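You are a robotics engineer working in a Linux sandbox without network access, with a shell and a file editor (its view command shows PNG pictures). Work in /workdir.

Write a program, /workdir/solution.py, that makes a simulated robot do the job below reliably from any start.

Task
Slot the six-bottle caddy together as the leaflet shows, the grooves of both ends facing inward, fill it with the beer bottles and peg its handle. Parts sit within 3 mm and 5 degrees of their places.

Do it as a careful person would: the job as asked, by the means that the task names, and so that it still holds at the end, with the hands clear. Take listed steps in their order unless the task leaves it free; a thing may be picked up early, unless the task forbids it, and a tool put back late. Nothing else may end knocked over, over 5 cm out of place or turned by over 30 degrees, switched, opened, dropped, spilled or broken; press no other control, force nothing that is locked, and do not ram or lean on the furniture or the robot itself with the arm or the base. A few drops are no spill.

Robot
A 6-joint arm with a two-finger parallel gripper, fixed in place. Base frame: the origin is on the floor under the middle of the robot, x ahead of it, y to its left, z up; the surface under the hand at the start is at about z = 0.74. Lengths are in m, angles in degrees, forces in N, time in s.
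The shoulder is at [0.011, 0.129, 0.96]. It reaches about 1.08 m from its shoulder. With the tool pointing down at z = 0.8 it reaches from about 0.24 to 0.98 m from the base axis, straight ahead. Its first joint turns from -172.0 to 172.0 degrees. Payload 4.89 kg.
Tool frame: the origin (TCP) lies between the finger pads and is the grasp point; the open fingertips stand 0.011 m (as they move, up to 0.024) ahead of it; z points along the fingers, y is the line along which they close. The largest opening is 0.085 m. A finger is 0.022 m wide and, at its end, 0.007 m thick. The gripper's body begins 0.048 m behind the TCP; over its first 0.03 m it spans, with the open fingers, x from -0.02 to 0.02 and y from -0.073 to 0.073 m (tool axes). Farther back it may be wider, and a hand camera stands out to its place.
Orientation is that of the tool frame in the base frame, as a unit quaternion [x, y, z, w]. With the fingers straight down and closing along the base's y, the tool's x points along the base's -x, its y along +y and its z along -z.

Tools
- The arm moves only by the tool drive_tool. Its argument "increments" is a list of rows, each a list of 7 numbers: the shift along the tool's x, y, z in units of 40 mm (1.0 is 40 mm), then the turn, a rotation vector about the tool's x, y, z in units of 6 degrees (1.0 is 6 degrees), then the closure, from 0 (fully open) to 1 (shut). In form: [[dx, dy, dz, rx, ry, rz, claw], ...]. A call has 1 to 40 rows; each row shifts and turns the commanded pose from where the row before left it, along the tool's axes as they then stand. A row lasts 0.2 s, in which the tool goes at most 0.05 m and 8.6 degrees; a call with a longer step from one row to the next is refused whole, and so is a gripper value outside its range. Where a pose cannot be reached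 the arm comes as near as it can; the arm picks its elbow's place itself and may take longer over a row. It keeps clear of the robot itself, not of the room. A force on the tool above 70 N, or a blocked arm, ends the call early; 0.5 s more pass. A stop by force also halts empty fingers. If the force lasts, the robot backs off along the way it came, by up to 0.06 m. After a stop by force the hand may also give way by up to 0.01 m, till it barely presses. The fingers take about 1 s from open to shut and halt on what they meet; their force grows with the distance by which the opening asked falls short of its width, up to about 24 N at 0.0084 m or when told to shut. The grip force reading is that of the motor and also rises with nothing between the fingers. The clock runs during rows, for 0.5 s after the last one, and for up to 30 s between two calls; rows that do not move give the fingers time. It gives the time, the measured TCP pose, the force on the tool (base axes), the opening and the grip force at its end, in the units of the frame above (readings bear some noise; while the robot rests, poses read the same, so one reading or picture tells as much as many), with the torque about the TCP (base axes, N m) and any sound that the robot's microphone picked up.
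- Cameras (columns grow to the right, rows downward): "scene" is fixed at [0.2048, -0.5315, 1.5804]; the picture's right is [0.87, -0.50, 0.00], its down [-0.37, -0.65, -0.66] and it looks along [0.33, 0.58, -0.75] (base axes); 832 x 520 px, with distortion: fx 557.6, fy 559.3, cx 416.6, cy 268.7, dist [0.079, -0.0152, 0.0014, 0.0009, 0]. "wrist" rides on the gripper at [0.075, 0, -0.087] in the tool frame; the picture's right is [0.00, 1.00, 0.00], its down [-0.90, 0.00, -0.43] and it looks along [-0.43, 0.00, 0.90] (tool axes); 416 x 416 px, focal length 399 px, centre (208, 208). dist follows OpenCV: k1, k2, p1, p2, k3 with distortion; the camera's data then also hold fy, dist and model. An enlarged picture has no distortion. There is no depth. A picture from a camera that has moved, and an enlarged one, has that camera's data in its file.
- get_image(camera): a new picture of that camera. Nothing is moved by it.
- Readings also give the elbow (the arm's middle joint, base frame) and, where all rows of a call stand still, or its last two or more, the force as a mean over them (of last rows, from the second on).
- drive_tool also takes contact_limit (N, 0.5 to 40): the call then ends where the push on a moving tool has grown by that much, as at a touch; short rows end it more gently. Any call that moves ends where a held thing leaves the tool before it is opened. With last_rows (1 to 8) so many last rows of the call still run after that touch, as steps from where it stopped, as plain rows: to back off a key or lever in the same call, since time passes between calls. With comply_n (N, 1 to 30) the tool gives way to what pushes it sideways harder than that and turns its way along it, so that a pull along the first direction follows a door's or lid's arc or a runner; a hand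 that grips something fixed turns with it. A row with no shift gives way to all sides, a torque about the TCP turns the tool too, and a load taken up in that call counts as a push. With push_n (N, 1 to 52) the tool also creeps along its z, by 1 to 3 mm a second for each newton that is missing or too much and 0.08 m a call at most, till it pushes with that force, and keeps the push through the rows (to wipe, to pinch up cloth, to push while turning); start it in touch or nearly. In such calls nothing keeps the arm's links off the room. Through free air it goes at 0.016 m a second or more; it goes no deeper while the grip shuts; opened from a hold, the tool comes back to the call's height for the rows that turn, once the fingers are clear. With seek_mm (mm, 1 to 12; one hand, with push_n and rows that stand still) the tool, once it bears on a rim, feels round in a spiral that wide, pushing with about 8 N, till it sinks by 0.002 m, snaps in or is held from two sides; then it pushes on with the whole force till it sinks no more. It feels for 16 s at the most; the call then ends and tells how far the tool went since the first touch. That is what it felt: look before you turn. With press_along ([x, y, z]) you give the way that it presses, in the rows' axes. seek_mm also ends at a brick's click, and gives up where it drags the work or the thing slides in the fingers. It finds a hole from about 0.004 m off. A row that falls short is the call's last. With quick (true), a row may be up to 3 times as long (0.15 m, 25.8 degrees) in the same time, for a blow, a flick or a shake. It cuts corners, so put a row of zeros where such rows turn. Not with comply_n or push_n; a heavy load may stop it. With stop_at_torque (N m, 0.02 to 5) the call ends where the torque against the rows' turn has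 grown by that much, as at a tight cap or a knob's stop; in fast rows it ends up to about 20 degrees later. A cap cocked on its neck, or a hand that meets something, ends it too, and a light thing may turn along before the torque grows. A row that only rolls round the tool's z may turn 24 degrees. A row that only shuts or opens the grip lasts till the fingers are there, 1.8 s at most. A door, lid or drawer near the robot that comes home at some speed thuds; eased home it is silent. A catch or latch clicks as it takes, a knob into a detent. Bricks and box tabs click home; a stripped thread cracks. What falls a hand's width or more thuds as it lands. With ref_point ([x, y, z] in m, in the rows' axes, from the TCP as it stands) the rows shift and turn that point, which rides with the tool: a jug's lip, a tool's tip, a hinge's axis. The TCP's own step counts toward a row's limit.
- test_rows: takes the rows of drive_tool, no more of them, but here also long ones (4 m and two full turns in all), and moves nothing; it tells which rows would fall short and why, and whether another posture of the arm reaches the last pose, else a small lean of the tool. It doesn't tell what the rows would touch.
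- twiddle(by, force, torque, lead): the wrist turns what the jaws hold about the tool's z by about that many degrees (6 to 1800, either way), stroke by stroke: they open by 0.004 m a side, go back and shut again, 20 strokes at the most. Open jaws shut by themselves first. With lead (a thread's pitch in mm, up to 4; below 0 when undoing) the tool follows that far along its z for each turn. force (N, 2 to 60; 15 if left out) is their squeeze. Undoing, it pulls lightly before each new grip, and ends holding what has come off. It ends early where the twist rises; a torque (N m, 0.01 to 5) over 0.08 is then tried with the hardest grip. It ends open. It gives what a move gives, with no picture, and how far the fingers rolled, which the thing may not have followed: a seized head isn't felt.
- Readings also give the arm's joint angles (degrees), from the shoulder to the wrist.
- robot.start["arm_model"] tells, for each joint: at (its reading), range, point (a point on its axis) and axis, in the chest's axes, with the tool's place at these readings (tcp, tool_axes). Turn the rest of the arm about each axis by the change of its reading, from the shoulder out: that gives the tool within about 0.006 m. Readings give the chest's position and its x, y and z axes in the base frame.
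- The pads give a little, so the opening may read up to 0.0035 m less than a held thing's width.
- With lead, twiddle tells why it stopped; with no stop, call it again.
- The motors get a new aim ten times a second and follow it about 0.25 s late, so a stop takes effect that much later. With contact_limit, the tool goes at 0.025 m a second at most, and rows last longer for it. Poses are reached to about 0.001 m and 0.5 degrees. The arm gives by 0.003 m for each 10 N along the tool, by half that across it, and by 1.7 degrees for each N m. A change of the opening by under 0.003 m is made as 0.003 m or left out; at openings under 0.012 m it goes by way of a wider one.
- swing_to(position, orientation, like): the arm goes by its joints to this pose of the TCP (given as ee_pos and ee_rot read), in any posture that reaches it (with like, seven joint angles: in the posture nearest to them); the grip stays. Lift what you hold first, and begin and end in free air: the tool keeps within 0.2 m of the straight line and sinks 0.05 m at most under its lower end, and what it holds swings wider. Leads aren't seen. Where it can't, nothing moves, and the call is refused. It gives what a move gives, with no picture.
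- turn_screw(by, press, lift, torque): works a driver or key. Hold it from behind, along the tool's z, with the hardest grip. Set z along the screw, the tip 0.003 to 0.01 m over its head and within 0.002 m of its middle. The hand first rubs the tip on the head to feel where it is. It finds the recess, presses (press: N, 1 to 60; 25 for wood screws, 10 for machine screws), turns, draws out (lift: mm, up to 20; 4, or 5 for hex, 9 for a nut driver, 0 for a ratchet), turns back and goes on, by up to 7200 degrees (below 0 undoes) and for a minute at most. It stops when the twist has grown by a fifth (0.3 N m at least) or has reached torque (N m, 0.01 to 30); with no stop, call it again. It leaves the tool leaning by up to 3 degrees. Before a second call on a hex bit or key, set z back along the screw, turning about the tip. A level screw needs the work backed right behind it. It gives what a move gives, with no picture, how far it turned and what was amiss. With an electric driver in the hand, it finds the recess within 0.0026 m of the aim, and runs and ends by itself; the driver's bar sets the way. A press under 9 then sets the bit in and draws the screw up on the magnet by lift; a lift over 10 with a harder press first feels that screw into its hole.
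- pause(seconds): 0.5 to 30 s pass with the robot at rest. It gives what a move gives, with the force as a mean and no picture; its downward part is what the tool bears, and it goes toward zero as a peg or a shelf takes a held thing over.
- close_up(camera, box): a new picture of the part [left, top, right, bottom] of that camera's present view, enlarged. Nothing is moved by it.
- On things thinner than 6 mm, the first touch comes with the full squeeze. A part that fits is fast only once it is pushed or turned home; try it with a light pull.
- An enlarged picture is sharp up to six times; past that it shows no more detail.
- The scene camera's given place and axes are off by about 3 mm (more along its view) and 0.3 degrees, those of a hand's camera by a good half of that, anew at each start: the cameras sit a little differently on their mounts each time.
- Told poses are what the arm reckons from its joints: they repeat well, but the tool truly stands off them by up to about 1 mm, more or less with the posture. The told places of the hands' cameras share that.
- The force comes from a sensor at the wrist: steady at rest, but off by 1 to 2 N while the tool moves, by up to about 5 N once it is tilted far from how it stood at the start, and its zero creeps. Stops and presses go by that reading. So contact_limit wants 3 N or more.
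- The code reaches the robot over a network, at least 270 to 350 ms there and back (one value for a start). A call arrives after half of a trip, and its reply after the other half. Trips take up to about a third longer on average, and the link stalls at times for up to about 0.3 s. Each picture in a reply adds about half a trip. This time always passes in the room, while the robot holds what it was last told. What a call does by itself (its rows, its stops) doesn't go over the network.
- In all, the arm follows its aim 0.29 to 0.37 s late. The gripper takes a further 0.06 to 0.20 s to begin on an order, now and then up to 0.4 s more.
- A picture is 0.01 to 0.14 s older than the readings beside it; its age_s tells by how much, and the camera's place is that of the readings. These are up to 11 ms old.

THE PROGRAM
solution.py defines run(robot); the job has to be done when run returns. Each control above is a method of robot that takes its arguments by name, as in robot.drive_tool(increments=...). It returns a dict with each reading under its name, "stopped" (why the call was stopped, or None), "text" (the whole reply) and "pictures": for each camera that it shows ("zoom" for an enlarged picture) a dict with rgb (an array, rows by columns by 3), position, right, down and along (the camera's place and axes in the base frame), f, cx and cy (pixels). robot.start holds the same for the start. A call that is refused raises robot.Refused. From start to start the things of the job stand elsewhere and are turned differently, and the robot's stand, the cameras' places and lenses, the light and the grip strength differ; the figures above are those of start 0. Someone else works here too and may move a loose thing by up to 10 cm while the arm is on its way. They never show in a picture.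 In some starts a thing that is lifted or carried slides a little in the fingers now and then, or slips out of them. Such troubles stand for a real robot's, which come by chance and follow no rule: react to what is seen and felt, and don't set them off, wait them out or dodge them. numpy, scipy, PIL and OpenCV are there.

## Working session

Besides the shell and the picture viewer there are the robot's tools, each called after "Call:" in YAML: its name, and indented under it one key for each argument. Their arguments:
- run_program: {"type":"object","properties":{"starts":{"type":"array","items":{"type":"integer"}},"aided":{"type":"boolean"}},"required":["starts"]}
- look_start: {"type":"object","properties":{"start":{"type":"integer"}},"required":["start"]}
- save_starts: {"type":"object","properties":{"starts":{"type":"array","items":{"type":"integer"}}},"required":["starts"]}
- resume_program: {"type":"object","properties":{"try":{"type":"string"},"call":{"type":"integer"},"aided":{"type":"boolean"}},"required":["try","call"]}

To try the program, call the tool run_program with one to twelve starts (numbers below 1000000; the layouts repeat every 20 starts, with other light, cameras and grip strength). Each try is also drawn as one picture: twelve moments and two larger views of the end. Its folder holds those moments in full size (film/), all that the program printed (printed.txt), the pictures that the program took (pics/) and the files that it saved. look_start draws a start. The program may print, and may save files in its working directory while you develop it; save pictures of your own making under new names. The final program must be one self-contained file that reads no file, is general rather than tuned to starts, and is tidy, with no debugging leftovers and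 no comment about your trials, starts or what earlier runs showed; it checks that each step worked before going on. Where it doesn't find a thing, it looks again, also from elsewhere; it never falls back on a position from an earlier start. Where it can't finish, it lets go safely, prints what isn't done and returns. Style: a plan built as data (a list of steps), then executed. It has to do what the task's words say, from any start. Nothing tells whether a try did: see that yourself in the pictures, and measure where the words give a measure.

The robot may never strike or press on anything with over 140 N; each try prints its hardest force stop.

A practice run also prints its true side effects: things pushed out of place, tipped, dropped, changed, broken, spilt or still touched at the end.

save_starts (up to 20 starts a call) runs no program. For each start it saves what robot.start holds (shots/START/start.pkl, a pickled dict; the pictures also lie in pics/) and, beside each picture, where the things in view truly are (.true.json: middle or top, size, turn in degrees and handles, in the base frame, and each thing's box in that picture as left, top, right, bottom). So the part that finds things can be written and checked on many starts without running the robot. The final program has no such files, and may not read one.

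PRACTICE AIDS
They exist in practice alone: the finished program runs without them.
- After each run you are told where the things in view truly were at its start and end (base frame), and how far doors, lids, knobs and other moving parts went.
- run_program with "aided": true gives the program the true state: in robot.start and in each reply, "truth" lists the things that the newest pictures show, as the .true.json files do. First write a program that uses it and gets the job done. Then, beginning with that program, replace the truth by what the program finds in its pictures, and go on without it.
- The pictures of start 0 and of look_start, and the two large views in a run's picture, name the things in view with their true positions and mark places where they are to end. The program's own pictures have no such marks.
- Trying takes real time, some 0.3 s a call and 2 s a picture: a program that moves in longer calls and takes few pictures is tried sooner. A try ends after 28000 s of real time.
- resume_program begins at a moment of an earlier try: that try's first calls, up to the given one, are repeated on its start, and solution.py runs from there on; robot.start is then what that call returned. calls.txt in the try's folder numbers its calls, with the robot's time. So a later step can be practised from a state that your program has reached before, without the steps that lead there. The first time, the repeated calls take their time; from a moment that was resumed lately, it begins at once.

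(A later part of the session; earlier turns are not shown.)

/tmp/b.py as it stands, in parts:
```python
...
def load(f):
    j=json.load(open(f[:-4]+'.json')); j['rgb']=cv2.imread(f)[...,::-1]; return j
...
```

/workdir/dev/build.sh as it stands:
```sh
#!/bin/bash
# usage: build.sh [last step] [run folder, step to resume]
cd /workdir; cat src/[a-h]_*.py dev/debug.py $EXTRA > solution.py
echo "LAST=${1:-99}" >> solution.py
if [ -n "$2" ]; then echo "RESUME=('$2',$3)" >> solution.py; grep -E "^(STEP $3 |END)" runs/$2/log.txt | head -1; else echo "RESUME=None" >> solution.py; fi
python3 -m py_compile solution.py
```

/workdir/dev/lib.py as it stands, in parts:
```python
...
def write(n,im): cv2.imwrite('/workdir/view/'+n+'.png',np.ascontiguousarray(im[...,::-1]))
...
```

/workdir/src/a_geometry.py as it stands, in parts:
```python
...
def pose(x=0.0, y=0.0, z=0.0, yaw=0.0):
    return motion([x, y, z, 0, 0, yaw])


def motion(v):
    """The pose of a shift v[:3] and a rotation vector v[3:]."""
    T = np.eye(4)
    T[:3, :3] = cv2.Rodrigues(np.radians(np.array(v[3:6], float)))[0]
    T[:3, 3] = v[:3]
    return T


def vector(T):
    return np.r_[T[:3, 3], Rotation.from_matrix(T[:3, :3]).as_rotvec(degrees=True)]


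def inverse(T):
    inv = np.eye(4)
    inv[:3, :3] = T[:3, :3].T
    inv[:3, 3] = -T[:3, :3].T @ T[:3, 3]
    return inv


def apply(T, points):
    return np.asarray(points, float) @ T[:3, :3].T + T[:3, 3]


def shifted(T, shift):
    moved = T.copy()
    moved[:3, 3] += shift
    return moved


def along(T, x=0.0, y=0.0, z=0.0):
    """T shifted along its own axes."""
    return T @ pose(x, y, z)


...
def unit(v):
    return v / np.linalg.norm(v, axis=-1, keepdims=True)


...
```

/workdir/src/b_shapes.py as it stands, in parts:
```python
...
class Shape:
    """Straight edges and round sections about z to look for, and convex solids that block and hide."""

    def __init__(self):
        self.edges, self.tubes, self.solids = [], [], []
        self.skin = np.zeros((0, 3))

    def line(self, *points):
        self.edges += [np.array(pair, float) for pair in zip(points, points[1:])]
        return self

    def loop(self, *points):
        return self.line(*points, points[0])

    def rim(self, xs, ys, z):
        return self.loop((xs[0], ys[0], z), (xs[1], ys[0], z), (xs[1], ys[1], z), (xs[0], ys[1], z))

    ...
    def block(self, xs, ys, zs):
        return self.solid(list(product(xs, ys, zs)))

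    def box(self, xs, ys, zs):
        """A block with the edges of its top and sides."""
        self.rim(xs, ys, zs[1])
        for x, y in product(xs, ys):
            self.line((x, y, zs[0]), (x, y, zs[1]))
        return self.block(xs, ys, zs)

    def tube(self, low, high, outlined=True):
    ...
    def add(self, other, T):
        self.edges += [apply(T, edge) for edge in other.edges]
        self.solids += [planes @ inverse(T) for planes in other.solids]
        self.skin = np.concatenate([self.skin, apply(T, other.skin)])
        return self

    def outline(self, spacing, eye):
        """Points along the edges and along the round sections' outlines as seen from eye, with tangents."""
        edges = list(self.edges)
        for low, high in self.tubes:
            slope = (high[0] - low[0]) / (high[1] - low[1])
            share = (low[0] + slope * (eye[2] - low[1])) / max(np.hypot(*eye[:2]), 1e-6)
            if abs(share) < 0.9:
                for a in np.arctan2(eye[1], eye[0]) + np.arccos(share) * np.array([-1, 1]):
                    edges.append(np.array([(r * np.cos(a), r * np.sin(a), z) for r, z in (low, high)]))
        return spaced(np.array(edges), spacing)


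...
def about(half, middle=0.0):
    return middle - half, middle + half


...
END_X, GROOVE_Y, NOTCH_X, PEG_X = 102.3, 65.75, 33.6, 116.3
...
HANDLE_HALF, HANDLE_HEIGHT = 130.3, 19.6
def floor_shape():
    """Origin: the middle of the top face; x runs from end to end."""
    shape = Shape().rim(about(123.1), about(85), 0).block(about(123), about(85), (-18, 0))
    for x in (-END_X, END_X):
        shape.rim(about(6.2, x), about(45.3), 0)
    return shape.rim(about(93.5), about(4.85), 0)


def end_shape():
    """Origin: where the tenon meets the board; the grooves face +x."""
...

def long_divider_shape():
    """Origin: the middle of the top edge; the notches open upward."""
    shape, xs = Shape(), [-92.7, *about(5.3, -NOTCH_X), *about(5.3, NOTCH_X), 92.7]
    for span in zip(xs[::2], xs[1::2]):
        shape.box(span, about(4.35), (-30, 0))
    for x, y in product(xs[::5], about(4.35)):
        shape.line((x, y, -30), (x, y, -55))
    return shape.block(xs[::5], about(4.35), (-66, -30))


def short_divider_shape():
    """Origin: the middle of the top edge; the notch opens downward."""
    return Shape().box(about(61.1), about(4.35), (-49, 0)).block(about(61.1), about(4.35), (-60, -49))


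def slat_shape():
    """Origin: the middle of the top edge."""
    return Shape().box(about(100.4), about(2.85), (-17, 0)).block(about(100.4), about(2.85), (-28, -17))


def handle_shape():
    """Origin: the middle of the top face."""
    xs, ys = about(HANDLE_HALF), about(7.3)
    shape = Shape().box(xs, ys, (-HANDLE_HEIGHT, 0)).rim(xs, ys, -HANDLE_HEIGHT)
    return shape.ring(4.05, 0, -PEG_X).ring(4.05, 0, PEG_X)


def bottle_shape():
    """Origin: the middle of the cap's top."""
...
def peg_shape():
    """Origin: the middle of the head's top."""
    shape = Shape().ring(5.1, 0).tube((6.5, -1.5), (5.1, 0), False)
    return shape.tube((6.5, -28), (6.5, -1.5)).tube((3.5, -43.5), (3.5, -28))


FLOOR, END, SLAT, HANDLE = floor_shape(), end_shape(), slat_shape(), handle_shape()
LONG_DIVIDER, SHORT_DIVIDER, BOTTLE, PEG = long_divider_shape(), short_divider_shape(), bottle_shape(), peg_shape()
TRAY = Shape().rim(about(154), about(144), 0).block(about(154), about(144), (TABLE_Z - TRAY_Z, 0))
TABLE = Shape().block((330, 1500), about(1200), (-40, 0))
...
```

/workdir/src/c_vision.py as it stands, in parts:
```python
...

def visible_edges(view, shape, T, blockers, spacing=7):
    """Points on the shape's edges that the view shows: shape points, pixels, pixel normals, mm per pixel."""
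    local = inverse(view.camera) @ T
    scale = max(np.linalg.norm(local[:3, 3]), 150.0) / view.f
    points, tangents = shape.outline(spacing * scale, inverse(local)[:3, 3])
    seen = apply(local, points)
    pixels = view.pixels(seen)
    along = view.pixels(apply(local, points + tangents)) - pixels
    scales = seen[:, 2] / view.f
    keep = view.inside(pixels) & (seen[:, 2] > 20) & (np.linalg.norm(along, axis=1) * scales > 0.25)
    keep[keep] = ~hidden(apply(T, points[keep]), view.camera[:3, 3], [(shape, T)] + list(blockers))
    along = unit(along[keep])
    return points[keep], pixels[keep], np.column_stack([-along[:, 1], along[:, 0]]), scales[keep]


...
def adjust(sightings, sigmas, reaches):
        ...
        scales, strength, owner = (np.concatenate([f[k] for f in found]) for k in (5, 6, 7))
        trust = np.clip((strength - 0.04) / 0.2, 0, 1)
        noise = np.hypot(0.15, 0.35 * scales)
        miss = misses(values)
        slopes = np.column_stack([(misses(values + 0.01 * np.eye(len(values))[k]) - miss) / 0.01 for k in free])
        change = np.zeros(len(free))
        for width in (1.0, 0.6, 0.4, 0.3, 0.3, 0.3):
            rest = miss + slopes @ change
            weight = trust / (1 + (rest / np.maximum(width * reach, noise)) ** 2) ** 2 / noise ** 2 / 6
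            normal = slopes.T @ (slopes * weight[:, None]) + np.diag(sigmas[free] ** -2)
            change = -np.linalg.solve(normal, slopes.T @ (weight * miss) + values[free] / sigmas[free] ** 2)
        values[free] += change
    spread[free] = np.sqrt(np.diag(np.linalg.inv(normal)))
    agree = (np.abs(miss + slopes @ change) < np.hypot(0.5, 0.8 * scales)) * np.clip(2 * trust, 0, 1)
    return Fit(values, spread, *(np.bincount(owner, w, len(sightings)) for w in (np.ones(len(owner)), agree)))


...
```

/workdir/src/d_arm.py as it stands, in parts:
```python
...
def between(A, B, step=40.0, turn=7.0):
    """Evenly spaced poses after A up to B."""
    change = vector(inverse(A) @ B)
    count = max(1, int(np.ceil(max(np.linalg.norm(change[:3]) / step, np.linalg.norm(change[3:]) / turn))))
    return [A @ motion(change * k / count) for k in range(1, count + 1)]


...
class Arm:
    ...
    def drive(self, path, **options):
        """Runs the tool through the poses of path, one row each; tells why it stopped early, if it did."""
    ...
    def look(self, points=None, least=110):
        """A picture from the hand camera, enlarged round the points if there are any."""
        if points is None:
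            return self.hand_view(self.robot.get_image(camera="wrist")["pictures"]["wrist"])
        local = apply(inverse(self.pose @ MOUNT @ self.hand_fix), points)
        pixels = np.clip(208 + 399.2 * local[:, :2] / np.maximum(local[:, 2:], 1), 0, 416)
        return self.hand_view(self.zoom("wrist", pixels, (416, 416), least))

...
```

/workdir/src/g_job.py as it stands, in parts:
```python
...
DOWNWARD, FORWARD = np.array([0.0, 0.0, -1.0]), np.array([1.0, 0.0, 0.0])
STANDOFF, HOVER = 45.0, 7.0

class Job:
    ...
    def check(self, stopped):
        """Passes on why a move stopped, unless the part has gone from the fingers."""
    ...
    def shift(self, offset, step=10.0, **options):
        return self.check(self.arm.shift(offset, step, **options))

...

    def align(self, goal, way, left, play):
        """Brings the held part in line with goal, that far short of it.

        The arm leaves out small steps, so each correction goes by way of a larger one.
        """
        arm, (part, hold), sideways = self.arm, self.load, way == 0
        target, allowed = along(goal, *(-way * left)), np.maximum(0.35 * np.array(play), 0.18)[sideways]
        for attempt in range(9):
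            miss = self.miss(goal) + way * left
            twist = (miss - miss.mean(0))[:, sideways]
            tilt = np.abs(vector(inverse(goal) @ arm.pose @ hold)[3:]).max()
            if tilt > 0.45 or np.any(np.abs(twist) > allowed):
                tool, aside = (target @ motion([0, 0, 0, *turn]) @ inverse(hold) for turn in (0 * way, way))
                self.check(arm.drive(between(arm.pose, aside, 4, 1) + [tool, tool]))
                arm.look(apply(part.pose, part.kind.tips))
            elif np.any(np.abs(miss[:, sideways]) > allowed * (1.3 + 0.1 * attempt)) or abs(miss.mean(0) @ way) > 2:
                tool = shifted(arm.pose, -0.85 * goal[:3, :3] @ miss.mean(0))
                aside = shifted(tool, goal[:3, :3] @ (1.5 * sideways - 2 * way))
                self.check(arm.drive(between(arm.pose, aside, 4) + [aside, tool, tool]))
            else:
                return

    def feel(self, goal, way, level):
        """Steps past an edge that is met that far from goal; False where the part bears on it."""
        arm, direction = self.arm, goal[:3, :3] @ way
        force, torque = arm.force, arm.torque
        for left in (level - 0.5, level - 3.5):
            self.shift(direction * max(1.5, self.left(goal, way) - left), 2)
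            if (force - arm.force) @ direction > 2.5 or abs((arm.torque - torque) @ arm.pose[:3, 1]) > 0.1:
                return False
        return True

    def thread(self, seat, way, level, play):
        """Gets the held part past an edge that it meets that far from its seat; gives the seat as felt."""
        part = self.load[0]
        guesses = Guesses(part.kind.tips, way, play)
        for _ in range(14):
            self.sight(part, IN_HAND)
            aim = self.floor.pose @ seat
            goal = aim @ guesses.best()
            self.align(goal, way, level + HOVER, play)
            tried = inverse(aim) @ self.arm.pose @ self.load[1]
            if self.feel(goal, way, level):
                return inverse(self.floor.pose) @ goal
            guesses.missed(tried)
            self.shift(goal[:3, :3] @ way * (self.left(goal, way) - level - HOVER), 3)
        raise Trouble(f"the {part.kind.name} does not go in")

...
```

```bash
cd /workdir && cat > /tmp/an.py <<'E'
import pickle,numpy as np
np.set_printoptions(precision=2,suppress=True,linewidth=200)
o=pickle.load(open('runs/015_start0/pos.pkl','rb'))
for k,L in o.items():
    r,d,p=L[:,:3],L[:,3:6],L[:,6:]
    e=d-r
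    g=[np.polyfit(r[:,i],d[:,i],1)[0] if r[:,i].std()>0.01 else 0 for i in range(2)]
    print(k,'gain',np.array(g),'err mean',e.mean(0),'std',e.std(0),'lag1',np.array([np.corrcoef(e[1:,i],e[:-1,i])[0,1] for i in range(3)]),'cum std',np.cumsum(e,0).std(0))
    print('   ',np.round(np.cumsum(e,0)[:,0]*10).astype(int))
    print('   ',np.round(np.cumsum(e,0)[:,1]*10).astype(int))
E
python3 /tmp/an.py
```

```text
detour gain [1.07 0.8 ] err mean [ 0.02 -0.02 -0.02] std [0.44 0.4  0.25] lag1 [-0.51 -0.57 -0.4 ] cum std [0.39 0.32 0.21]
    [ 0 -2  0  0  0 -5 -4 -2 -1  2 -3 -3  2  0 -3  5  2  4 -4  4  1 -2  0  0  5  8  3  2  7  0  8  7  6 -1  7  9  3  7  5  9]
    [ -5  -7  -2  -8   1   0  -3  -3  -8  -5  -1  -8  -5  -4  -3  -3  -6  -3  -5  -1  -7  -2  -6  -7 -10  -4  -1  -4  -6  -5  -9  -3 -12  -9 -12 -11 -10  -6  -9  -7]
plain gain [0.94 0.88] err mean [-0.01 -0.02  0.03] std [0.55 0.41 0.59] lag1 [-0.56 -0.26 -0.9 ] cum std [0.35 0.3  0.35]
    [ -9  -4   0  -5  -9  -2  -7   0  -4  -2  -4  -9  -2  -8  -8  -2   0  -7  -6 -11  -7  -2  -6   2 -10  -6 -10   0  -2  -4]
    [ -3  -5  -1   3  -3  -4  -4  -2   1  -5  -4  -3   1  -3  -4   3  -1  -5  -2  -2   3  -3 -10  -3  -6  -4   0   0  -6  -6]
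vert gain [0.76 0.85] err mean [-0.01  0.02 -0.01] std [0.42 0.32 0.28] lag1 [-0.49 -0.6  -0.54] cum std [0.29 0.25 0.25]
    [-3 -6 -1  2  1  4 -3 -2  3 -4  1 -2 -3  0 -3  0 -4 -3  2 -3  0 -4  3  2 -4 -6 -5  2 -5 -2]
    [ 3  1  7  2  8  5  6  5  6  3  5  2  6  7  5  2  6  6  6  8  5  2  5  6  5 10  6  8 13  7]
limit gain [1.24 1.01] err mean [ 0.    0.02 -0.01] std [0.47 0.48 0.22] lag1 [-0.73 -0.35 -0.41] cum std [0.31 0.33 0.19]
    [-6  0  1 -1  2  1 -1  7 -3  4 -4 -2 -2  4 -4  1 -2  0 -1 -2  2  3  0  0 -1 -6 -5  0 -6  0]
    [ 4 -5  3  7  7  3 -3  4  5 -2 -1  3 -1  4  4  5 -3  5  6 -4  0  4  1 -2  3  3  1  1  3  6]
alone gain [0.71 0.8 ] err mean [-0.01  0.    0.  ] std [0.48 0.38 0.15] lag1 [-0.55 -0.33 -0.26] cum std [0.34 0.33 0.13]
    [ 0 -1 -1  2 -4  5  1 -3  2  2 -5 -9  1 -1 -5 -2  0 -6  4 -3  2  1  2  2 -2  1 -2 -5 -8 -3]
    [-8 -6  0 -6 -2  0 -3 -4 -2 -4 -1 -3  2 -1 -5  0 -5 -4  2  4  4  3  2 -3 -4 -6  0  3  1  0]
none gain [0 0] err mean [ 0.01 -0.03  0.  ] std [0.39 0.33 0.19] lag1 [-0.57 -0.37 -0.09] cum std [0.32 0.24 0.24]
    [-1 -2 -2 -2 -2  7 -3  5  5  4  4  3  3  3  1  0  6  6  5  1]
    [-1  0  0  1  1 -4  2 -1  0 -1  0 -2 -2 -1 -2 -3  4  4  4 -5]
```

```bash
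cd /workdir && cat dev/lib.py dev/feas.py; python3 - <<'E'
import pickle,cv2,numpy as np,glob,json
ims=[]
for n in (0,4,5,6,11,13,17):
    for f in glob.glob(f'shots/{n}/pics/*scene*.true.json'):
        t=json.load(open(f)); im=cv2.imread(f.replace('.true.json','.png'))
        L=t if isinstance(t,list) else t.get('things',t)
        for o in L:
            if 'peg' in str(o.get('name','')):
                print(n,o)
E
```

```text
import glob,pickle,sys,time,json
exec(''.join(open(f).read() for f in sorted(glob.glob('/workdir/src/[a-h]_*.py'))))
np.set_printoptions(precision=2,suppress=True,linewidth=170)
def toolpose(r):
    T=np.eye(4); T[:3,:3]=Rotation.from_quat(r['ee_rot']).as_matrix(); T[:3,3]=np.array(r['ee_pos'])*1000; return T
def draw(view,bodies,k=2,blockers=()):
    im=cv2.resize(view.rgb,None,fx=k,fy=k,interpolation=cv2.INTER_CUBIC)
    for shape,T in bodies:
        _,px,n,_=visible_edges(view,shape,T,list(blockers)+view.blockers,spacing=7)
        for p in px: cv2.circle(im,(int((p[0]*k-.5)*16),int((p[1]*k-.5)*16)),12,(0,255,0),-1,cv2.LINE_AA,4)
    return im
def write(n,im): cv2.imwrite('/workdir/view/'+n+'.png',np.ascontiguousarray(im[...,::-1]))
def grid(ims,c):
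    ims=list(ims)
    while len(ims)%c: ims.append(np.zeros_like(ims[0]))
    return np.vstack([np.hstack(ims[i:i+c]) for i in range(0,len(ims),c)])
exec(open('/workdir/dev/lib.py').read())
def layout(n):
    tr={}
    for f in glob.glob(f'/workdir/shots/{n}/pics/*.true.json'):
        for t in json.load(open(f))['things']: tr[t['name'],tuple(t['centre'])]=t
    P=lambda t,z:pose(t['centre'][0]*1000,t['centre'][1]*1000,z,t['yaw'])
    fl=[P(t,758) for (k,_),t in tr.items() if k=='caddy floor'][0]
    ends=sorted([P(t,760) for (k,_),t in tr.items() if k=='caddy end'],key=lambda T:-T[1,3])
    return fl,[e@inverse(L[-1][1]) for e,L in zip(ends,(BOARD_TRAY,BOTTLE_TRAY))]
def world(n):
    fl,trays=layout(n); j=Job.__new__(Job); j.room=Room(); j.load=None; j.trays=[]
    if fl[:3,0]@(fl[:3,3]-BASE)<0: fl=fl@pose(yaw=180)
    j.floor=j.room.add(FLOOR,fl); j.room.add(LEAFLET,pose(*fl[:2,3],TABLE_Z))
    for T,L in zip(trays,(BOARD_TRAY,BOTTLE_TRAY)):
        j.trays.append(j.room.add(TRAY,T))
        for i,(k,X) in enumerate(L): j.room.add(k.shape,T@X,RED if k is MAPLE and i in(2,5) else k)
    for X in PEG_HOLES: j.room.add(PEG,trays[1]@X,PEGS)
    return j
if __name__=='__main__':
  for n in map(int,sys.argv[1:]):
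    try: j=world(n)
    except Exception as e: print(n,'no truth'); continue
    t0=time.time(); out=[]
    for name,act,*a in PLAN[1:]:
        if act is not Job.place: continue
        kind,seat,gates=a
        parts=sorted(j.spare(kind),key=lambda p:-np.linalg.norm(p.pose[:2,3]))
        try: part,start,grip,end=j.choose(parts,j.floor.pose@seat,gates[0][0]+11); out.append(str([g is grip for g in kind.grips].index(True)))
        except Trouble: out.append('X'); part=parts[0]
        part.pose=j.floor.pose@seat; part.seat=seat
    print(n,vector(j.floor.pose)[[0,1,5]].round(),' '.join(out),'%.0fs'%(time.time()-t0),flush=True)
0 {'name': 'handle peg', 'centre': [0.591, -0.368, 0.762], 'size': [0.013, 0.013, 0.044], 'yaw': 30.0, 'tilt': 0, 'foot_top_z': [0.74, 0.783], 'box': [586, 462, 600, 481]}
4 {'name': 'handle peg', 'centre': [0.61, -0.356, 0.746], 'size': [0.013, 0.013, 0.044], 'yaw': 178.0, 'tilt': 90, 'foot_top_z': [0.739, 0.754], 'box': [504, 462, 526, 485]}
4 {'name': 'handle peg', 'centre': [0.776, -0.095, 0.766], 'size': [0.013, 0.013, 0.044], 'yaw': 87.0, 'tilt': 0, 'foot_top_z': [0.744, 0.788], 'box': [467, 304, 475, 316]}
5 {'name': 'handle peg', 'centre': [0.631, -0.149, 0.766], 'size': [0.013, 0.013, 0.044], 'yaw': 96.0, 'tilt': 0, 'foot_top_z': [0.744, 0.788], 'box': [455, 190, 461, 201]}
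5 {'name': 'handle peg', 'centre': [0.884, -0.269, 0.762], 'size': [0.013, 0.013, 0.044], 'yaw': 107.0, 'tilt': 0, 'foot_top_z': [0.74, 0.783], 'box': [365, 151, 371, 165]}
6 {'name': 'handle peg', 'centre': [0.522, -0.082, 0.766], 'size': [0.013, 0.013, 0.044], 'yaw': 90.0, 'tilt': 0, 'foot_top_z': [0.744, 0.788], 'box': [446, 242, 450, 252]}
11 {'name': 'handle peg', 'centre': [0.793, -0.413, 0.762], 'size': [0.013, 0.013, 0.044], 'yaw': -49.0, 'tilt': 0, 'foot_top_z': [0.74, 0.783], 'box': [533, 398, 543, 418]}
11 {'name': 'handle peg', 'centre': [0.596, -0.447, 0.746], 'size': [0.013, 0.013, 0.044], 'yaw': 9.0, 'tilt': 90, 'foot_top_z': [0.739, 0.754], 'box': [426, 451, 443, 477]}
13 {'name': 'handle peg', 'centre': [0.37, -0.1, 0.746], 'size': [0.013, 0.013, 0.044], 'yaw': -97.0, 'tilt': 90, 'foot_top_z': [0.737, 0.755], 'box': [563, 244, 580, 257]}
13 {'name': 'handle peg', 'centre': [0.622, -0.082, 0.766], 'size': [0.013, 0.013, 0.044], 'yaw': 90.0, 'tilt': 0, 'foot_top_z': [0.744, 0.788], 'box': [474, 193, 480, 205]}
17 {'name': 'handle peg', 'centre': [0.74, -0.15, 0.762], 'size': [0.013, 0.013, 0.044], 'yaw': 88.0, 'tilt': 0, 'foot_top_z': [0.74, 0.783], 'box': [442, 151, 447, 164]}
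17 {'name': 'handle peg', 'centre': [0.622, -0.032, 0.766], 'size': [0.013, 0.013, 0.044], 'yaw': 90.0, 'tilt': 0, 'foot_top_z': [0.744, 0.788], 'box': [461, 195, 468, 204]}
```

```bash
cd /workdir && python3 - <<'E'
import re
p='src/b_shapes.py'; s=open(p).read()
s=s.replace('''        self.edges += [np.array(pair, float) for pair in zip(points, points[1:])]
''','''        self.edges += [np.array([a, b, (0, 0, 0), (0, 0, 0)], float) for a, b in zip(points, points[1:])]
''')
s=s.replace('''    """Straight edges and round sections about z to look for, and convex solids that block and hide."""
''','''    """Straight edges and round sections about z to look for, and convex solids that block and hide.

    An edge is its two end points and, on a box, the normals of its two faces scaled by their widths.
    """
''')
s=s.replace('''        """A block with the edges of its top and sides."""
        self.rim(xs, ys, zs[1])
        for x, y in product(xs, ys):
            self.line((x, y, zs[0]), (x, y, zs[1]))
        return self.block(xs, ys, zs)
''','''        """A block with its twelve edges."""
        spans = np.array([xs, ys, zs], float)
        sizes = np.diff(spans)[:, 0]
        for (run, a, b), i, j in product(((0, 1, 2), (1, 2, 0), (2, 0, 1)), (0, 1), (0, 1)):
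            edge = np.zeros((4, 3))
            edge[:2, run], edge[:2, a], edge[:2, b] = spans[run], spans[a, i], spans[b, j]
            edge[2, a], edge[3, b] = (2 * i - 1) * sizes[b], (2 * j - 1) * sizes[a]
            self.edges.append(edge)
        return self.block(xs, ys, zs)
''')
s=s.replace('''        self.edges += [apply(T, edge) for edge in other.edges]
''','''        self.edges += [np.r_[apply(T, edge[:2]), edge[2:] @ T[:3, :3].T] for edge in other.edges]
''')
s=s.replace('''        """Points along the edges and along the round sections' outlines as seen from eye, with tangents."""
        edges = list(self.edges)
''','''        """Points, with tangents, along the edges and the round sections' outlines as seen from eye.

        The inner edge of a face that is seen at a grazing angle is left out, since it is taken for the outer one.
        """
        edges = np.reshape(self.edges, (-1, 4, 3))
        widths = np.einsum("efk,ek->ef", edges[:, 2:], unit(eye - edges[:, :2].mean(1)))
        edges = list(edges[(widths.prod(1) <= 0) | (widths.min(1) > 3.5), :2])
''')
a=s.index('def long_divider_shape'); b=s.index('def handle_shape')
s=s[:a]+'''def long_divider_shape():
    """Origin: the middle of the top edge; the notches open upward."""
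    shape, ys = Shape().box(about(92.7), about(4.35), (-66, 0)), about(4.35)
    for x in (*about(5.3, -NOTCH_X), *about(5.3, NOTCH_X)):
        shape.line((x, ys[0], -30), (x, ys[0], 0), (x, ys[1], 0), (x, ys[1], -30))
    return shape


'''+s[b:]
s=s.replace('''    xs, ys = about(HANDLE_HALF), about(7.3)
    shape = Shape().box(xs, ys, (-HANDLE_HEIGHT, 0)).rim(xs, ys, -HANDLE_HEIGHT)
''','''    shape = Shape().box(about(HANDLE_HALF), about(7.3), (-HANDLE_HEIGHT, 0))
''')
s=s.replace('''FLOOR, END, SLAT, HANDLE = floor_shape(), end_shape(), slat_shape(), handle_shape()
LONG_DIVIDER, SHORT_DIVIDER, BOTTLE, PEG = long_divider_shape(), short_divider_shape(), bottle_shape(), peg_shape()
''','''FLOOR, END, LONG_DIVIDER = floor_shape(), end_shape(), long_divider_shape()
HANDLE, BOTTLE, PEG = handle_shape(), bottle_shape(), peg_shape()
SLAT = Shape().box(about(100.4), about(2.85), (-28, 0))
SHORT_DIVIDER = Shape().box(about(61.1), about(4.35), (-60, 0))
''')
open(p,'w').write(s)
p='src/c_vision.py'; s=open(p).read()
s=s.replace('blockers, spacing=7)','blockers, spacing=5)').replace('noise ** 2 / 6','noise ** 2 / 8')
open(p,'w').write(s)
p='src/g_job.py'; s=open(p).read()
s=s.replace('STANDOFF, HOVER = 45.0, 7.0','STANDOFF, HOVER = 45.0, 5.0')
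a=s.index('    def align('); b=s.index('    def thread(')
s=s[:a]+'''    def align(self, goal, way, left, play):
        """Brings the held part in line with goal, that far short of it.

        The arm leaves out small steps and lands a little off its aim, anew each time. So each
        correction goes by way of a larger step, and later ones only nudge the aim.
        """
        arm, (part, hold), sideways = self.arm, self.load, way == 0
        allowed = np.maximum(0.35 * np.array(play), 0.18)[sideways]
        shifts = turns = 0
        for attempt in range(12):
            miss = self.miss(goal) + way * left
            off = vector(inverse(along(goal, *(-way * left))) @ arm.pose @ hold)
            twisted = np.abs(off[3:]).max() > 0.45 or np.any(np.abs(miss - miss.mean(0))[:, sideways] > allowed)
            if twisted:
                turns += 1
                change = -np.r_[miss.mean(0) / (1 + shifts), off[3:] / min(turns, 3)]
            elif np.any(np.abs(miss[:, sideways]) > allowed * (1.3 + 0.1 * attempt)) or abs(miss.mean(0) @ way) > 1.5:
                change = -np.r_[miss.mean(0) / (1 + shifts), 0, 0, 0]
            else:
                return
            shifts = min(shifts + 1, 2) if np.linalg.norm(miss.mean(0)) < 2 else 0
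            pivot = shifted(goal, apply(arm.pose @ hold, part.kind.tips).mean(0) - goal[:3, 3])
            tool, aside = (pivot @ motion(change + extra) @ inverse(pivot) @ arm.pose
                           for extra in (0, np.r_[1.5 * sideways - 2 * way, way * twisted]))
            self.check(arm.drive(between(arm.pose, aside, 4, 1.5) + [aside, tool, tool]))
            if twisted:
                arm.look(apply(part.pose, part.kind.tips))

    def feel(self, goal, way, level):
        """Steps past an edge that is met that far from goal; False where the part bears on it."""
        arm, direction = self.arm, goal[:3, :3] @ way
        force, torque = arm.force, arm.torque
        for left in (level - 3, level - 9)[:1 + (level > 12)]:
            self.shift(direction * max(1.5, self.left(goal, way) - left), 5)
            if (force - arm.force) @ direction > 2.5 or abs((arm.torque - torque) @ arm.pose[:3, 1]) > 0.1:
                return False
        return True

'''+s[b:]
s=s.replace("if self.feel(goal, way, level):","if self.feel(goal, way, level):")
open(p,'w').write(s)
E
dev/build.sh 18 013_start0 3
```

```text
STEP 3 maple slat call 84 real 161
```

Call:
resume_program:
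  try: "013_start0"
  call: 84

```text
start 0: the program ran to its end; ended at 831 s after 331 calls; force stops 0; side effects: caddy bottle2 is still touched; picture: runs/016_start0/film.png
truly, at the start (base frame, m): caddy floor middle [0.628, 0.085, 0.749], turned -153.0 degrees; caddy end middle [0.632, 0.508, 0.854], turned -90.0 degrees; handle peg middle [0.591, -0.368, 0.762], turned 30.0 degrees; caddy end middle [0.632, -0.336, 0.854], turned 90.0 degrees; maple slat middle [0.614, 0.424, 0.765], turned 0.0 degrees; maple slat middle [0.614, 0.322, 0.765], turned 0.0 degrees; red slat middle [0.614, 0.458, 0.765], turned 0.0 degrees; red slat middle [0.614, 0.356, 0.765], turned 0.0 degrees; maple slat middle [0.614, 0.288, 0.765], turned 0.0 degrees; maple slat middle [0.614, 0.39, 0.765], turned 0.0 degrees; long divider middle [0.435, 0.39, 0.784], turned -90.0 degrees; short divider middle [0.479, 0.463, 0.781], turned -90.0 degrees; short divider middle [0.479, 0.317, 0.781], turned -90.0 degrees; small beer bottle middle [0.472, -0.192, 0.837], turned -150.0 degrees; small beer bottle middle [0.572, -0.192, 0.837], turned -125.0 degrees; small beer bottle middle [0.672, -0.192, 0.837], turned -100.0 degrees
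truly, at the end (base frame, m): caddy floor middle [0.628, 0.085, 0.749], turned -153.0 degrees; caddy end middle [0.72, 0.131, 0.852], turned -153.0 degrees; handle peg middle [0.591, -0.368, 0.762], turned 30.0 degrees; caddy end middle [0.537, 0.038, 0.852], turned 27.0 degrees; handle peg middle [0.622, -0.132, 0.766], turned 90.0 degrees; maple slat middle [0.66, 0.026, 0.772], turned 27.0 degrees; maple slat middle [0.658, 0.025, 0.828], turned 27.0 degrees; red slat middle [0.658, 0.025, 0.8], turned 27.0 degrees; red slat middle [0.598, 0.142, 0.8], turned 27.0 degrees; maple slat middle [0.599, 0.143, 0.828], turned 27.0 degrees; maple slat middle [0.599, 0.143, 0.772], turned 27.0 degrees; long divider middle [0.629, 0.084, 0.785], turned -153.0 degrees; short divider middle [0.598, 0.068, 0.788], turned 117.0 degrees; short divider middle [0.659, 0.099, 0.788], turned 117.0 degrees; small beer bottle middle [0.472, -0.192, 0.837], turned -150.0 degrees; small beer bottle middle [0.572, -0.192, 0.837], turned -125.0 degrees
step 13 bottle Trouble('no clear way for the hand')
```

```bash
cd /workdir && grep -E "placed|STEP|feel|choose|align|advance" runs/016_start0/log.txt | cut -c1-150; tail -22 runs/016_start0/log.txt | cut -c1-200
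```

```text
STEP 3 maple slat call 84 real 0
  choose [615.52 425.04 778.72] grip [0] roll 27 -39
  align 100 [-0.17  0.08 95.33 -0.16  0.18 94.17]
  feel False level 90.0 left 87.8 miss [-0.1  -0.1  88.85 -0.11 -0.22 86.73]
  align 108 [-0.49 -0.07 95.54 -0.47  0.07 94.43]
  feel False level 90.0 left 81.5 miss [-0.42  0.15 82.75 -0.42 -0.01 80.23]
  align 127 [ 0.18  0.12 95.28  0.21  0.11 95.12]
  feel True level 90.0 left 81.3 miss [ 0.06  0.14 81.22  0.09 -0.27 81.37]
  advance -8.0 -> 0.7
  placed [ 0.71 -0.12  1.44 -0.45 -0.23 -0.11] floor [626.24  85.54 759.01  -0.01   0.03  27.22]
STEP 4 maple slat call 134 real 67
  choose [615.69 391.04 778.72] grip [0] roll 24 -28
  align 150 [-0.04 -0.09 95.94 -0.03  0.2  95.14]
  feel True level 90.0 left 80.7 miss [ 0.01 -0.   81.14  0.02  0.28 80.34]
  advance -8.0 -> -0.7
  placed [ 1.07 -0.08  1.44  0.26  0.28  0.02] floor [626.45  85.36 759.03   0.01   0.03  27.23]
STEP 5 red slat call 157 real 99
  choose [615.35 459.04 778.72] grip [0] roll 30 -39
  align 175 [ 0.16 -0.25 66.93  0.17  0.07 66.85]
  feel True level 62.0 left 53.5 miss [-0.15 -0.21 53.53 -0.14  0.11 53.45]
  advance -8.0 -> -0.4
  placed [ 1.23 -0.21 -1.33  1.26 -0.12  0.16] floor [626.39  85.25 759.01   0.     0.03  27.23]
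STEP 6 red slat call 182 real 137
  choose [615.85 357.04 778.72] grip [0] roll 22 -28
  align 195 [-0.09  0.1  66.62 -0.08  0.03 67.36]
  feel True level 62.0 left 52.4 miss [-0.01  0.25 52.06  0.   -0.28 52.71]
  advance -8.0 -> 0.4
  placed [ 0.07 -0.12  0.42 -0.13 -0.32  0.05] floor [626.37  85.33 758.88   0.02   0.03  27.2 ]
STEP 7 maple slat call 202 real 167
  choose [616.02 323.04 778.72] grip [0] roll 19 -39
  align 224 [ 0.26  0.25 38.87  0.27  0.08 39.52]
  feel True level 34.0 left 25.2 miss [ 0.13  0.2  24.87  0.15  0.03 25.52]
  advance -8.0 -> 0.2
  placed [-0.04 -0.45  1.61 -0.89 -0.03 -0.02] floor [626.35  85.02 758.89   0.02   0.04  27.21]
STEP 8 maple slat call 231 real 207
  choose [616.19 289.04 778.72] grip [0] roll 16 -28
  align 244 [ 0.23 -0.24 39.36  0.24  0.05 38.89]
  feel True level 34.0 left 24.9 miss [ 0.42 -0.34 25.16  0.43 -0.05 24.69]
  advance -8.0 -> -0.4
  placed [ 0.36 -0.37  0.51  0.37 -0.36  0.01] floor [626.44  85.36 758.74   0.02   0.04  27.21]
STEP 9 long divider call 251 real 238
  choose [436.69 390.16 816.72] grip [0] roll -57 -31
  align 262 [ -0.29  -0.45 214.58  -0.28  -1.5  213.78]
  feel True level 209.0 left 200.3 miss [ -0.26  -0.26 200.66  -0.26  -1.63 199.89]
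  advance 11.0 -> 12.9
  align 272 [-0.16  0.18 10.94 -0.14  0.27 11.41]
  feel True level 6.0 left 2.8 miss [-0.07  0.36  2.54 -0.04  0.45  3.01]
  advance -8.0 -> -0.8
  placed [ 0.9   0.18 -1.34  0.15 -0.31  0.09] floor [625.86  84.56 759.66   0.02   0.04  27.21]
STEP 10 short divider call 278 real 279
  choose [480.33 463.37 810.72] grip [0] roll -43 42
  align 292 [-0.09 -0.7  88.4  -0.09 -0.37 88.45]
  feel True level 84.0 left 74.5 miss [ 0.13 -0.58 74.46  0.14 -0.28 74.45]
  advance 65.0 -> 65.2
  align 299 [ 0.04  0.01 65.39  0.05  0.36 65.51]
  feel True level 60.0 left 50.8 miss [-0.04  0.06 50.79 -0.03  0.41 50.91]
  advance 35.0 -> 35.2
  align 306 [ 0.1  -0.38 35.34  0.12 -0.08 35.69]
  feel True level 30.0 left 21.3 miss [ 0.16 -0.28 21.14  0.17  0.02 21.49]
  advance -8.0 -> -0.7
  placed [ 0.56 -0.46  1.08  0.03 -0.27  0.04] floor [627.09  84.74 759.33   0.03   0.04  27.19]
STEP 11 short divider call 313 real 329
  choose [481.05 317.38 810.72] grip [0] roll -53 47
  align 325 [ 0.3   0.39 89.06  0.35  0.23 89.37]
  feel True level 84.0 left 74.6 miss [-0.55 -0.39 74.46 -0.5  -0.55 74.77]
  advance 65.0 -> 64.8
  align 339 [ 0.42 -0.36 64.62  0.53  0.08 64.49]
  feel True level 60.0 left 51.3 miss [ 0.71 -0.04 51.32  0.82  0.4  51.19]
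  advance 35.0 -> 35.7
  align 347 [ 0.04 -0.   34.74  0.32  0.35 34.84]
  feel True level 30.0 left 21.6 miss [ 0.17  0.28 21.61  0.45  0.6  21.63]
  advance -8.0 -> 1.0
  placed [ 0.63 -0.27  1.91 -0.06 -0.09  0.18] floor [627.7   84.74 757.76   0.05   0.08  27.33]
STEP 12 bottle call 354 real 389
  choose [ 673.34 -266.35  919.51] grip [0] roll -5 -32
  align 365 [  0.95   0.38 171.41]
  feel True level 165.0 left 155.7 miss [  1.11   0.19 155.66]
  advance 89.0 -> 88.3
  align 384 [ 1.38  2.83 92.07]
  feel True level 84.0 left 74.8 miss [ 1.51  2.5  74.84]
  advance 65.0 -> 64.8
  align 402 [ 4.19  7.92 71.49]
  feel True level 60.0 left 51.2 miss [ 3.06  6.3  51.22]
  advance -8.0 -> -7.4
  placed [-23.77  71.38  -2.35   0.23   2.24  -0.3 ] floor [624.72  84.45 757.76   0.06   0.09  28.06]
STEP 13 bottle call 409 real 505
  choose [ 672.86 -190.35  919.51] grip [0] roll 0 -11
   d407 t817 r6 [720.4  86.1 970.5] F [ 0.9 -1.8  0.4] M [-0.01  0.    0.01] w48.1    
  fit [408, 409] [-0.42 -0.24  0.09  0.   -0.    0.24] [-1.88  1.23 -0.15 -0.16  2.16  0.  ] [-0.22  0.59  0.44  0.03 -0.01 -0.  ] sup [0.3  0.68 0.26 0.36] [ 529  134 1189   87] 0.4s
  placed [-23.77  71.38  -2.35   0.23   2.24  -0.3 ] floor [624.72  84.45 757.76   0.06   0.09  28.06]
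STEP 13 bottle call 409 real 505
  choose [ 672.86 -190.35  919.51] grip [0] roll 0 -11
   d410 t823 r19 [ 672.2 -190.4  965.8] F [ 0.7 -1.2  0.5] M [-0.01 -0.01  0.03] w48.1    
  fit [411] [-0.47 -0.57  0.18  0.    0.    0.  ] sup [0.64] [128] 0.0s
   d412 t827 r10 [ 673.3 -190.9  919.6] F [ 0.4 -1.   0.1] M [-0.03 -0.02  0.03] w48.1 {'contact_limit': 6}   
  fit [413] [ 0.17 -0.1   0.25  0.    0.    0.  ] sup [0.63] [178] 0.0s
   d414 t829 r1 [ 673.3 -191.1  919.9] F [ 0.1 -1.9  0.7] M [-0.13  0.05  0.03] w25.6    
   d415 t831 r4 [ 673.3 -190.7  934. ] F [ 0.6 -1.2 -3.9] M [-0.01 -0.01  0.01] w25.6    
FAILED Traceback (most recent call last):
  File "solution.py", line 1204, in run
    try: action(job,*args)
         ~~~~~~^^^^^^^^^^^
  File "solution.py", line 1098, in place
    self.go(shifted(self.floor.pose @ seat, UP * (rise + 2)) @ inverse(self.load[1]))
    ~~~~~~~^^^^^^^^^^^^^^^^^^^^^^^^^^^^^^^^^^^^^^^^^^^^^^^^^^^^^^^^^^^^^^^^^^^^^^^^^^
  File "solution.py", line 850, in go
    raise Trouble("no clear way for the hand")
<run_path>.Trouble: no clear way for the hand
```

View /workdir/runs/016_start0/film.png

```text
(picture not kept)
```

```bash
cd /workdir && sed -n '/^STEP 12/,/^STEP 13/p' runs/016_start0/log.txt | cut -c1-190; grep "fit" runs/016_start0/log.txt | grep -o "\[[0-9, ]*\] .*sup.*" | awk '{print}' | sed -n '1,60p' | grep "," | sed 's/\] \[.*sup/ sup/' | cut -c1-120
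```

```text
STEP 12 bottle call 354 real 389
  choose [ 673.34 -266.35  919.51] grip [0] roll -5 -32
   d355 t717 r1 [681.5  54.  867.4] F [ 1.1 -1.1  0.1] M [-0.03  0.02 -0.04] w48.1    
   d356 t724 r30 [ 672.6 -266.8  965. ] F [ 0.2 -1.2  0.9] M [-0.03 -0.02  0.01] w48.1    
  fit [357] [-0.8  -0.96  0.32  0.    0.    0.  ] sup [0.6] [126] 0.0s
   d358 t727 r9 [ 674.  -267.5  920. ] F [ 0.5 -0.8  1.2] M [-0.01 -0.02  0.03] w48.1 {'contact_limit': 6}   
  fit [359] [-0.66 -0.03  1.43  0.    0.    0.  ] sup [0.65] [177] 0.0s
   d360 t730 r1 [ 673.9 -267.7  920.2] F [ 0.1 -1.4  0.7] M [-0.16  0.07  0.02] w25.6    
   d361 t731 r4 [ 674.2 -267.3  934. ] F [ 0.5 -1.  -4.5] M [-0.   -0.02  0.  ] w25.2    
   d362 t740 r40 [ 704.4   86.1 1093.9] F [ 0.1 -1.5 -3.2] M [ 0.01 -0.03  0.01] w25.2    
  fit [363, 364] [-0.84 -1.02  0.04  0.01  0.    0.52] [ 1.1   0.23 -1.33  0.24  0.12  0.  ] [ 2.7  -1.24  1.28  0.07  0.06  0.03] sup [0.57 0.86 0.62 0.33] [349 126 915  73] 1.0s
   d365 t744 r5 [ 709.2   86.7 1093.2] F [ 0.9 -1.2 -3. ] M [ 0.01 -0.03  0.02] w25.2    
  align 365 [  0.95   0.38 171.41]
   d366 t746 r2 [ 709.3   86.7 1083.7] F [ 0.5 -0.8 -3.4] M [-0.   -0.02  0.02] w25.2    
   d367 t747 r2 [ 709.3   86.8 1077.5] F [ 1.2 -0.9 -3.4] M [-0.01 -0.02  0.02] w25.2    
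  feel True level 165.0 left 155.7 miss [  1.11   0.19 155.66]
   d368 t751 r17 [ 708.8   86.3 1011.4] F [ 0.8 -0.7 -3.8] M [-0.02 -0.02  0.01] w25.2 {'contact_limit': 4.0}   
  advance 89.0 -> 88.3
  fit [369, 370] [-0.93  0.36 -0.07  0.    0.   -0.33] [ 1.17  0.51 -1.79  0.11 -0.5   0.  ] [ 0.09 -2.14 -0.57  0.   -0.01 -0.02] sup [0.46 0.88 0.47 0.57] [ 464  127 1480   83] 0.7s
   d371 t755 r5 [ 710.2   87.6 1013.4] F [ 0.6 -0.8 -3.2] M [-0.03  0.01  0.02] w25.2    
   d373 t757 r4 [ 710.9   86.3 1012.3] F [ 0.3 -0.5 -3.1] M [-0.01 -0.01  0.02] w25.2    
   d375 t760 r4 [ 710.5   87.9 1013.1] F [ 0.6 -0.8 -3.8] M [-0.04  0.    0.02] w25.2    
   d376 t761 r4 [ 710.6   85.7 1012.7] F [ 0.7 -0.8 -3.1] M [ 0.   -0.01  0.01] w25.2    
   d377 t763 r5 [ 710.4   87.  1013. ] F [ 1.2 -1.  -3.3] M [-0.01  0.02  0.02] w25.2    
   d378 t765 r4 [ 710.5   87.1 1012.7] F [ 0.3 -0.8 -4.1] M [-0.02  0.    0.02] w25.2    
   d379 t767 r4 [ 710.4   86.6 1013.2] F [ 0.5 -1.3 -4.3] M [-0.02  0.    0.02] w25.2    
   d380 t769 r4 [ 710.6   86.4 1012.1] F [ 0.3 -0.8 -4. ] M [-0.02  0.01  0.03] w25.2    
   d381 t771 r5 [ 710.9   86.9 1013.1] F [ 0.1 -0.6 -3.7] M [-0.02 -0.01  0.01] w25.2    
   d382 t772 r4 [ 710.7   87.2 1012.6] F [ 1.2 -1.  -3.3] M [-0.01 -0.    0.01] w25.2    
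   d383 t774 r4 [ 710.4   86.4 1012.6] F [ 1.2 -0.9 -3.4] M [-0.01  0.    0.02] w25.2    
   d384 t776 r4 [ 710.5   86.6 1013.3] F [ 0.2 -0.3 -3.5] M [ 0.01 -0.    0.02] w25.2    
  align 384 [ 1.38  2.83 92.07]
   d385 t778 r3 [ 710.2   86.6 1002. ] F [-0.2 -0.9 -2.6] M [-0.02  0.01  0.02] w25.2    
   d386 t779 r2 [710.7  86.6 996.2] F [ 0.7 -0.9 -3.5] M [-0.03 -0.01  0.03] w25.2    
  feel True level 84.0 left 74.8 miss [ 1.51  2.5  74.84]
   d387 t780 r2 [710.6  86.8 989.3] F [ 0.4 -1.3 -2.5] M [-0.04  0.01  0.03] w25.2 {'contact_limit': 4.0}   
  advance 65.0 -> 64.8
  fit [388, 389] [-0.54  1.88 -0.06  0.    0.    0.31] [ 1.54  0.2  -3.11  0.08 -0.7   0.01] [ 0.76 -1.48 -0.16  0.06  0.04 -0.04] sup [0.35 0.91 0.41 0.51] [ 706  126 2107   91] 1.0s
   d390 t784 r7 [717.7  93.5 993.1] F [ 0.6 -1.2 -2.6] M [-0.03  0.04  0.02] w25.2    
   d392 t787 r4 [718.8  91.4 992.8] F [ 0.3 -0.9 -3.5] M [-0.05  0.07  0.02] w25.2    
   d393 t789 r5 [717.4  93.5 992.4] F [ 1.2 -1.  -2.5] M [-0.01 -0.01  0.01] w25.2    
   d394 t790 r4 [718.8  92.5 992.7] F [-0.2 -1.2 -3.2] M [-0.05  0.09  0.03] w25.2    
   d395 t792 r5 [718.6  92.7 992.9] F [-0.3 -1.3 -3.5] M [-0.    0.11  0.02] w25.2    
   d396 t794 r5 [718.4  92.6 992.5] F [ 0.1 -0.9 -3. ] M [-0.02  0.08  0.02] w25.2    
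   d397 t796 r5 [718.2  92.5 992.9] F [ 0.6 -0.6 -3.3] M [-0.02  0.02  0.01] w25.2    
   d398 t798 r5 [718.2  93.5 992.9] F [-0.2 -1.7 -3.7] M [-0.04  0.1   0.03] w25.2    
   d399 t800 r4 [719.3  91.3 992.6] F [-0.2 -0.9 -3.6] M [-0.05  0.08  0.01] w25.2    
   d400 t802 r5 [717.1  94.  992.9] F [-0.2 -1.4 -3.1] M [ 0.01 -0.04  0.01] w25.2    
   d401 t804 r4 [719.3  92.5 992.3] F [-0.1 -0.8 -2.9] M [-0.03  0.11  0.03] w25.2    
   d402 t806 r5 [718.1  93.  992.6] F [ 0.5 -0.6 -3.6] M [-0.03  0.02  0.02] w25.2    
  align 402 [ 4.19  7.92 71.49]
   d403 t808 r3 [717.5  91.9 977.8] F [ 0.6 -1.9 -3.1] M [-0.03  0.02  0.03] w25.2    
   d404 t809 r2 [717.6  91.9 972.8] F [ 0.6 -1.3 -2.5] M [-0.04  0.06  0.02] w25.2    
  feel True level 60.0 left 51.2 miss [ 3.06  6.3  51.22]
   d405 t813 r18 [718.5  86.3 924.9] F [-0.8 -0.2 -3. ] M [0.17 0.33 0.02] w25.2 {'contact_limit': 8} stopped in row 17: the force on the tool changed by as much  {'stopped in row 17': "the 
  advance -8.0 -> -7.4
   d406 t815 r1 [719.4  85.9 925. ] F [ 0.3 -1.   0.8] M [-0.01 -0.03  0.02] w48.1    
   d407 t817 r6 [720.4  86.1 970.5] F [ 0.9 -1.8  0.4] M [-0.01  0.    0.01] w48.1    
  fit [408, 409] [-0.42 -0.24  0.09  0.   -0.    0.24] [-1.88  1.23 -0.15 -0.16  2.16  0.  ] [-0.22  0.59  0.44  0.03 -0.01 -0.  ] sup [0.3  0.68 0.26 0.36] [ 529  134 1189   87] 0.4s
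  placed [-23.77  71.38  -2.35   0.23   2.24  -0.3 ] floor [624.72  84.45 757.76   0.06   0.09  28.06]
STEP 13 bottle call 409 real 505
[95, 96 sup [0.96 0.95 0.98 0.96] [202 100 410  72] 0.7s
[103, 104 sup [0.96 0.94 0.98 0.96] [181 100 408  73] 0.4s
[112, 113 sup [0.97 0.91 0.99 0.93] [179 104 405  81] 0.4s
[133, 134 sup [0.98 0.98 0.98 0.91] [212 158 248  40] 0.5s
[142, 143 sup [0.96 0.9  0.93 0.91] [219 104 966  65] 0.8s
[156, 157 sup [0.97 0.98 0.94 0.77] [193 162 831  10] 0.4s
[166, 167 sup [0.97 0.9  0.94 0.95] [233 100 622  75] 0.5s
[181, 182 sup [0.94 0.94 0.99 0.95] [217 160 416  74] 0.4s
[190, 191 sup [0.95 0.91 0.95 0.93] [ 223  101 1047   68] 0.5s
[201, 202 sup [0.88 0.98 0.94 0.85] [234 156 995  17] 0.5s
[210, 211 sup [0.98 0.89 0.96 0.96] [211 102 643  77] 0.7s
[230, 231 sup [0.89 0.98 0.99 0.9 ] [296 160 603 107] 0.6s
[239, 240 sup [0.95 0.91 0.95 0.87] [ 216  103 1163   68] 0.9s
[250, 251 sup [0.96 0.98 0.95 0.85] [ 270  162 1216   38] 0.6s
[260, 261 sup [0.86 0.91 0.91 0.87] [590 127 922 169] 0.5s
[267, 268 sup [0.78 0.93 0.92 0.63] [313 109 903  40] 0.6s
[277, 278 sup [0.74 0.95 0.92 0.89] [503 206 967  79] 0.9s
[288, 289 sup [0.89 0.86 0.96 0.  ] [649 111 533   0] 0.9s
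[296, 297 sup [0.93 0.88 0.98 0.  ] [571 111 329   0] 0.7s
[303, 304 sup [0.94 0.9  0.98 0.  ] [543 111 202   0] 0.6s
[312, 313 sup [0.77 0.92 0.98 0.  ] [621 128 198   0] 0.8s
[323, 324 sup [0.89 0.91 0.92 0.79] [743 108 977  11] 1.1s
[329, 330 sup [0.93 0.88 0.92 0.  ] [710 111 794   0] 1.0s
[343, 344 sup [0.94 0.9  0.85 0.  ] [631 111 633   0] 0.7s
[353, 354 sup [0.85 0.85 0.89 0.68] [580 126 644  10] 0.5s
[363, 364 sup [0.57 0.86 0.62 0.33] [349 126 915  73] 1.0s
[369, 370 sup [0.46 0.88 0.47 0.57] [ 464  127 1480   83] 0.7s
[388, 389 sup [0.35 0.91 0.41 0.51] [ 706  126 2107   91] 1.0s
[408, 409 sup [0.3  0.68 0.26 0.36] [ 529  134 1189   87] 0.4s
```

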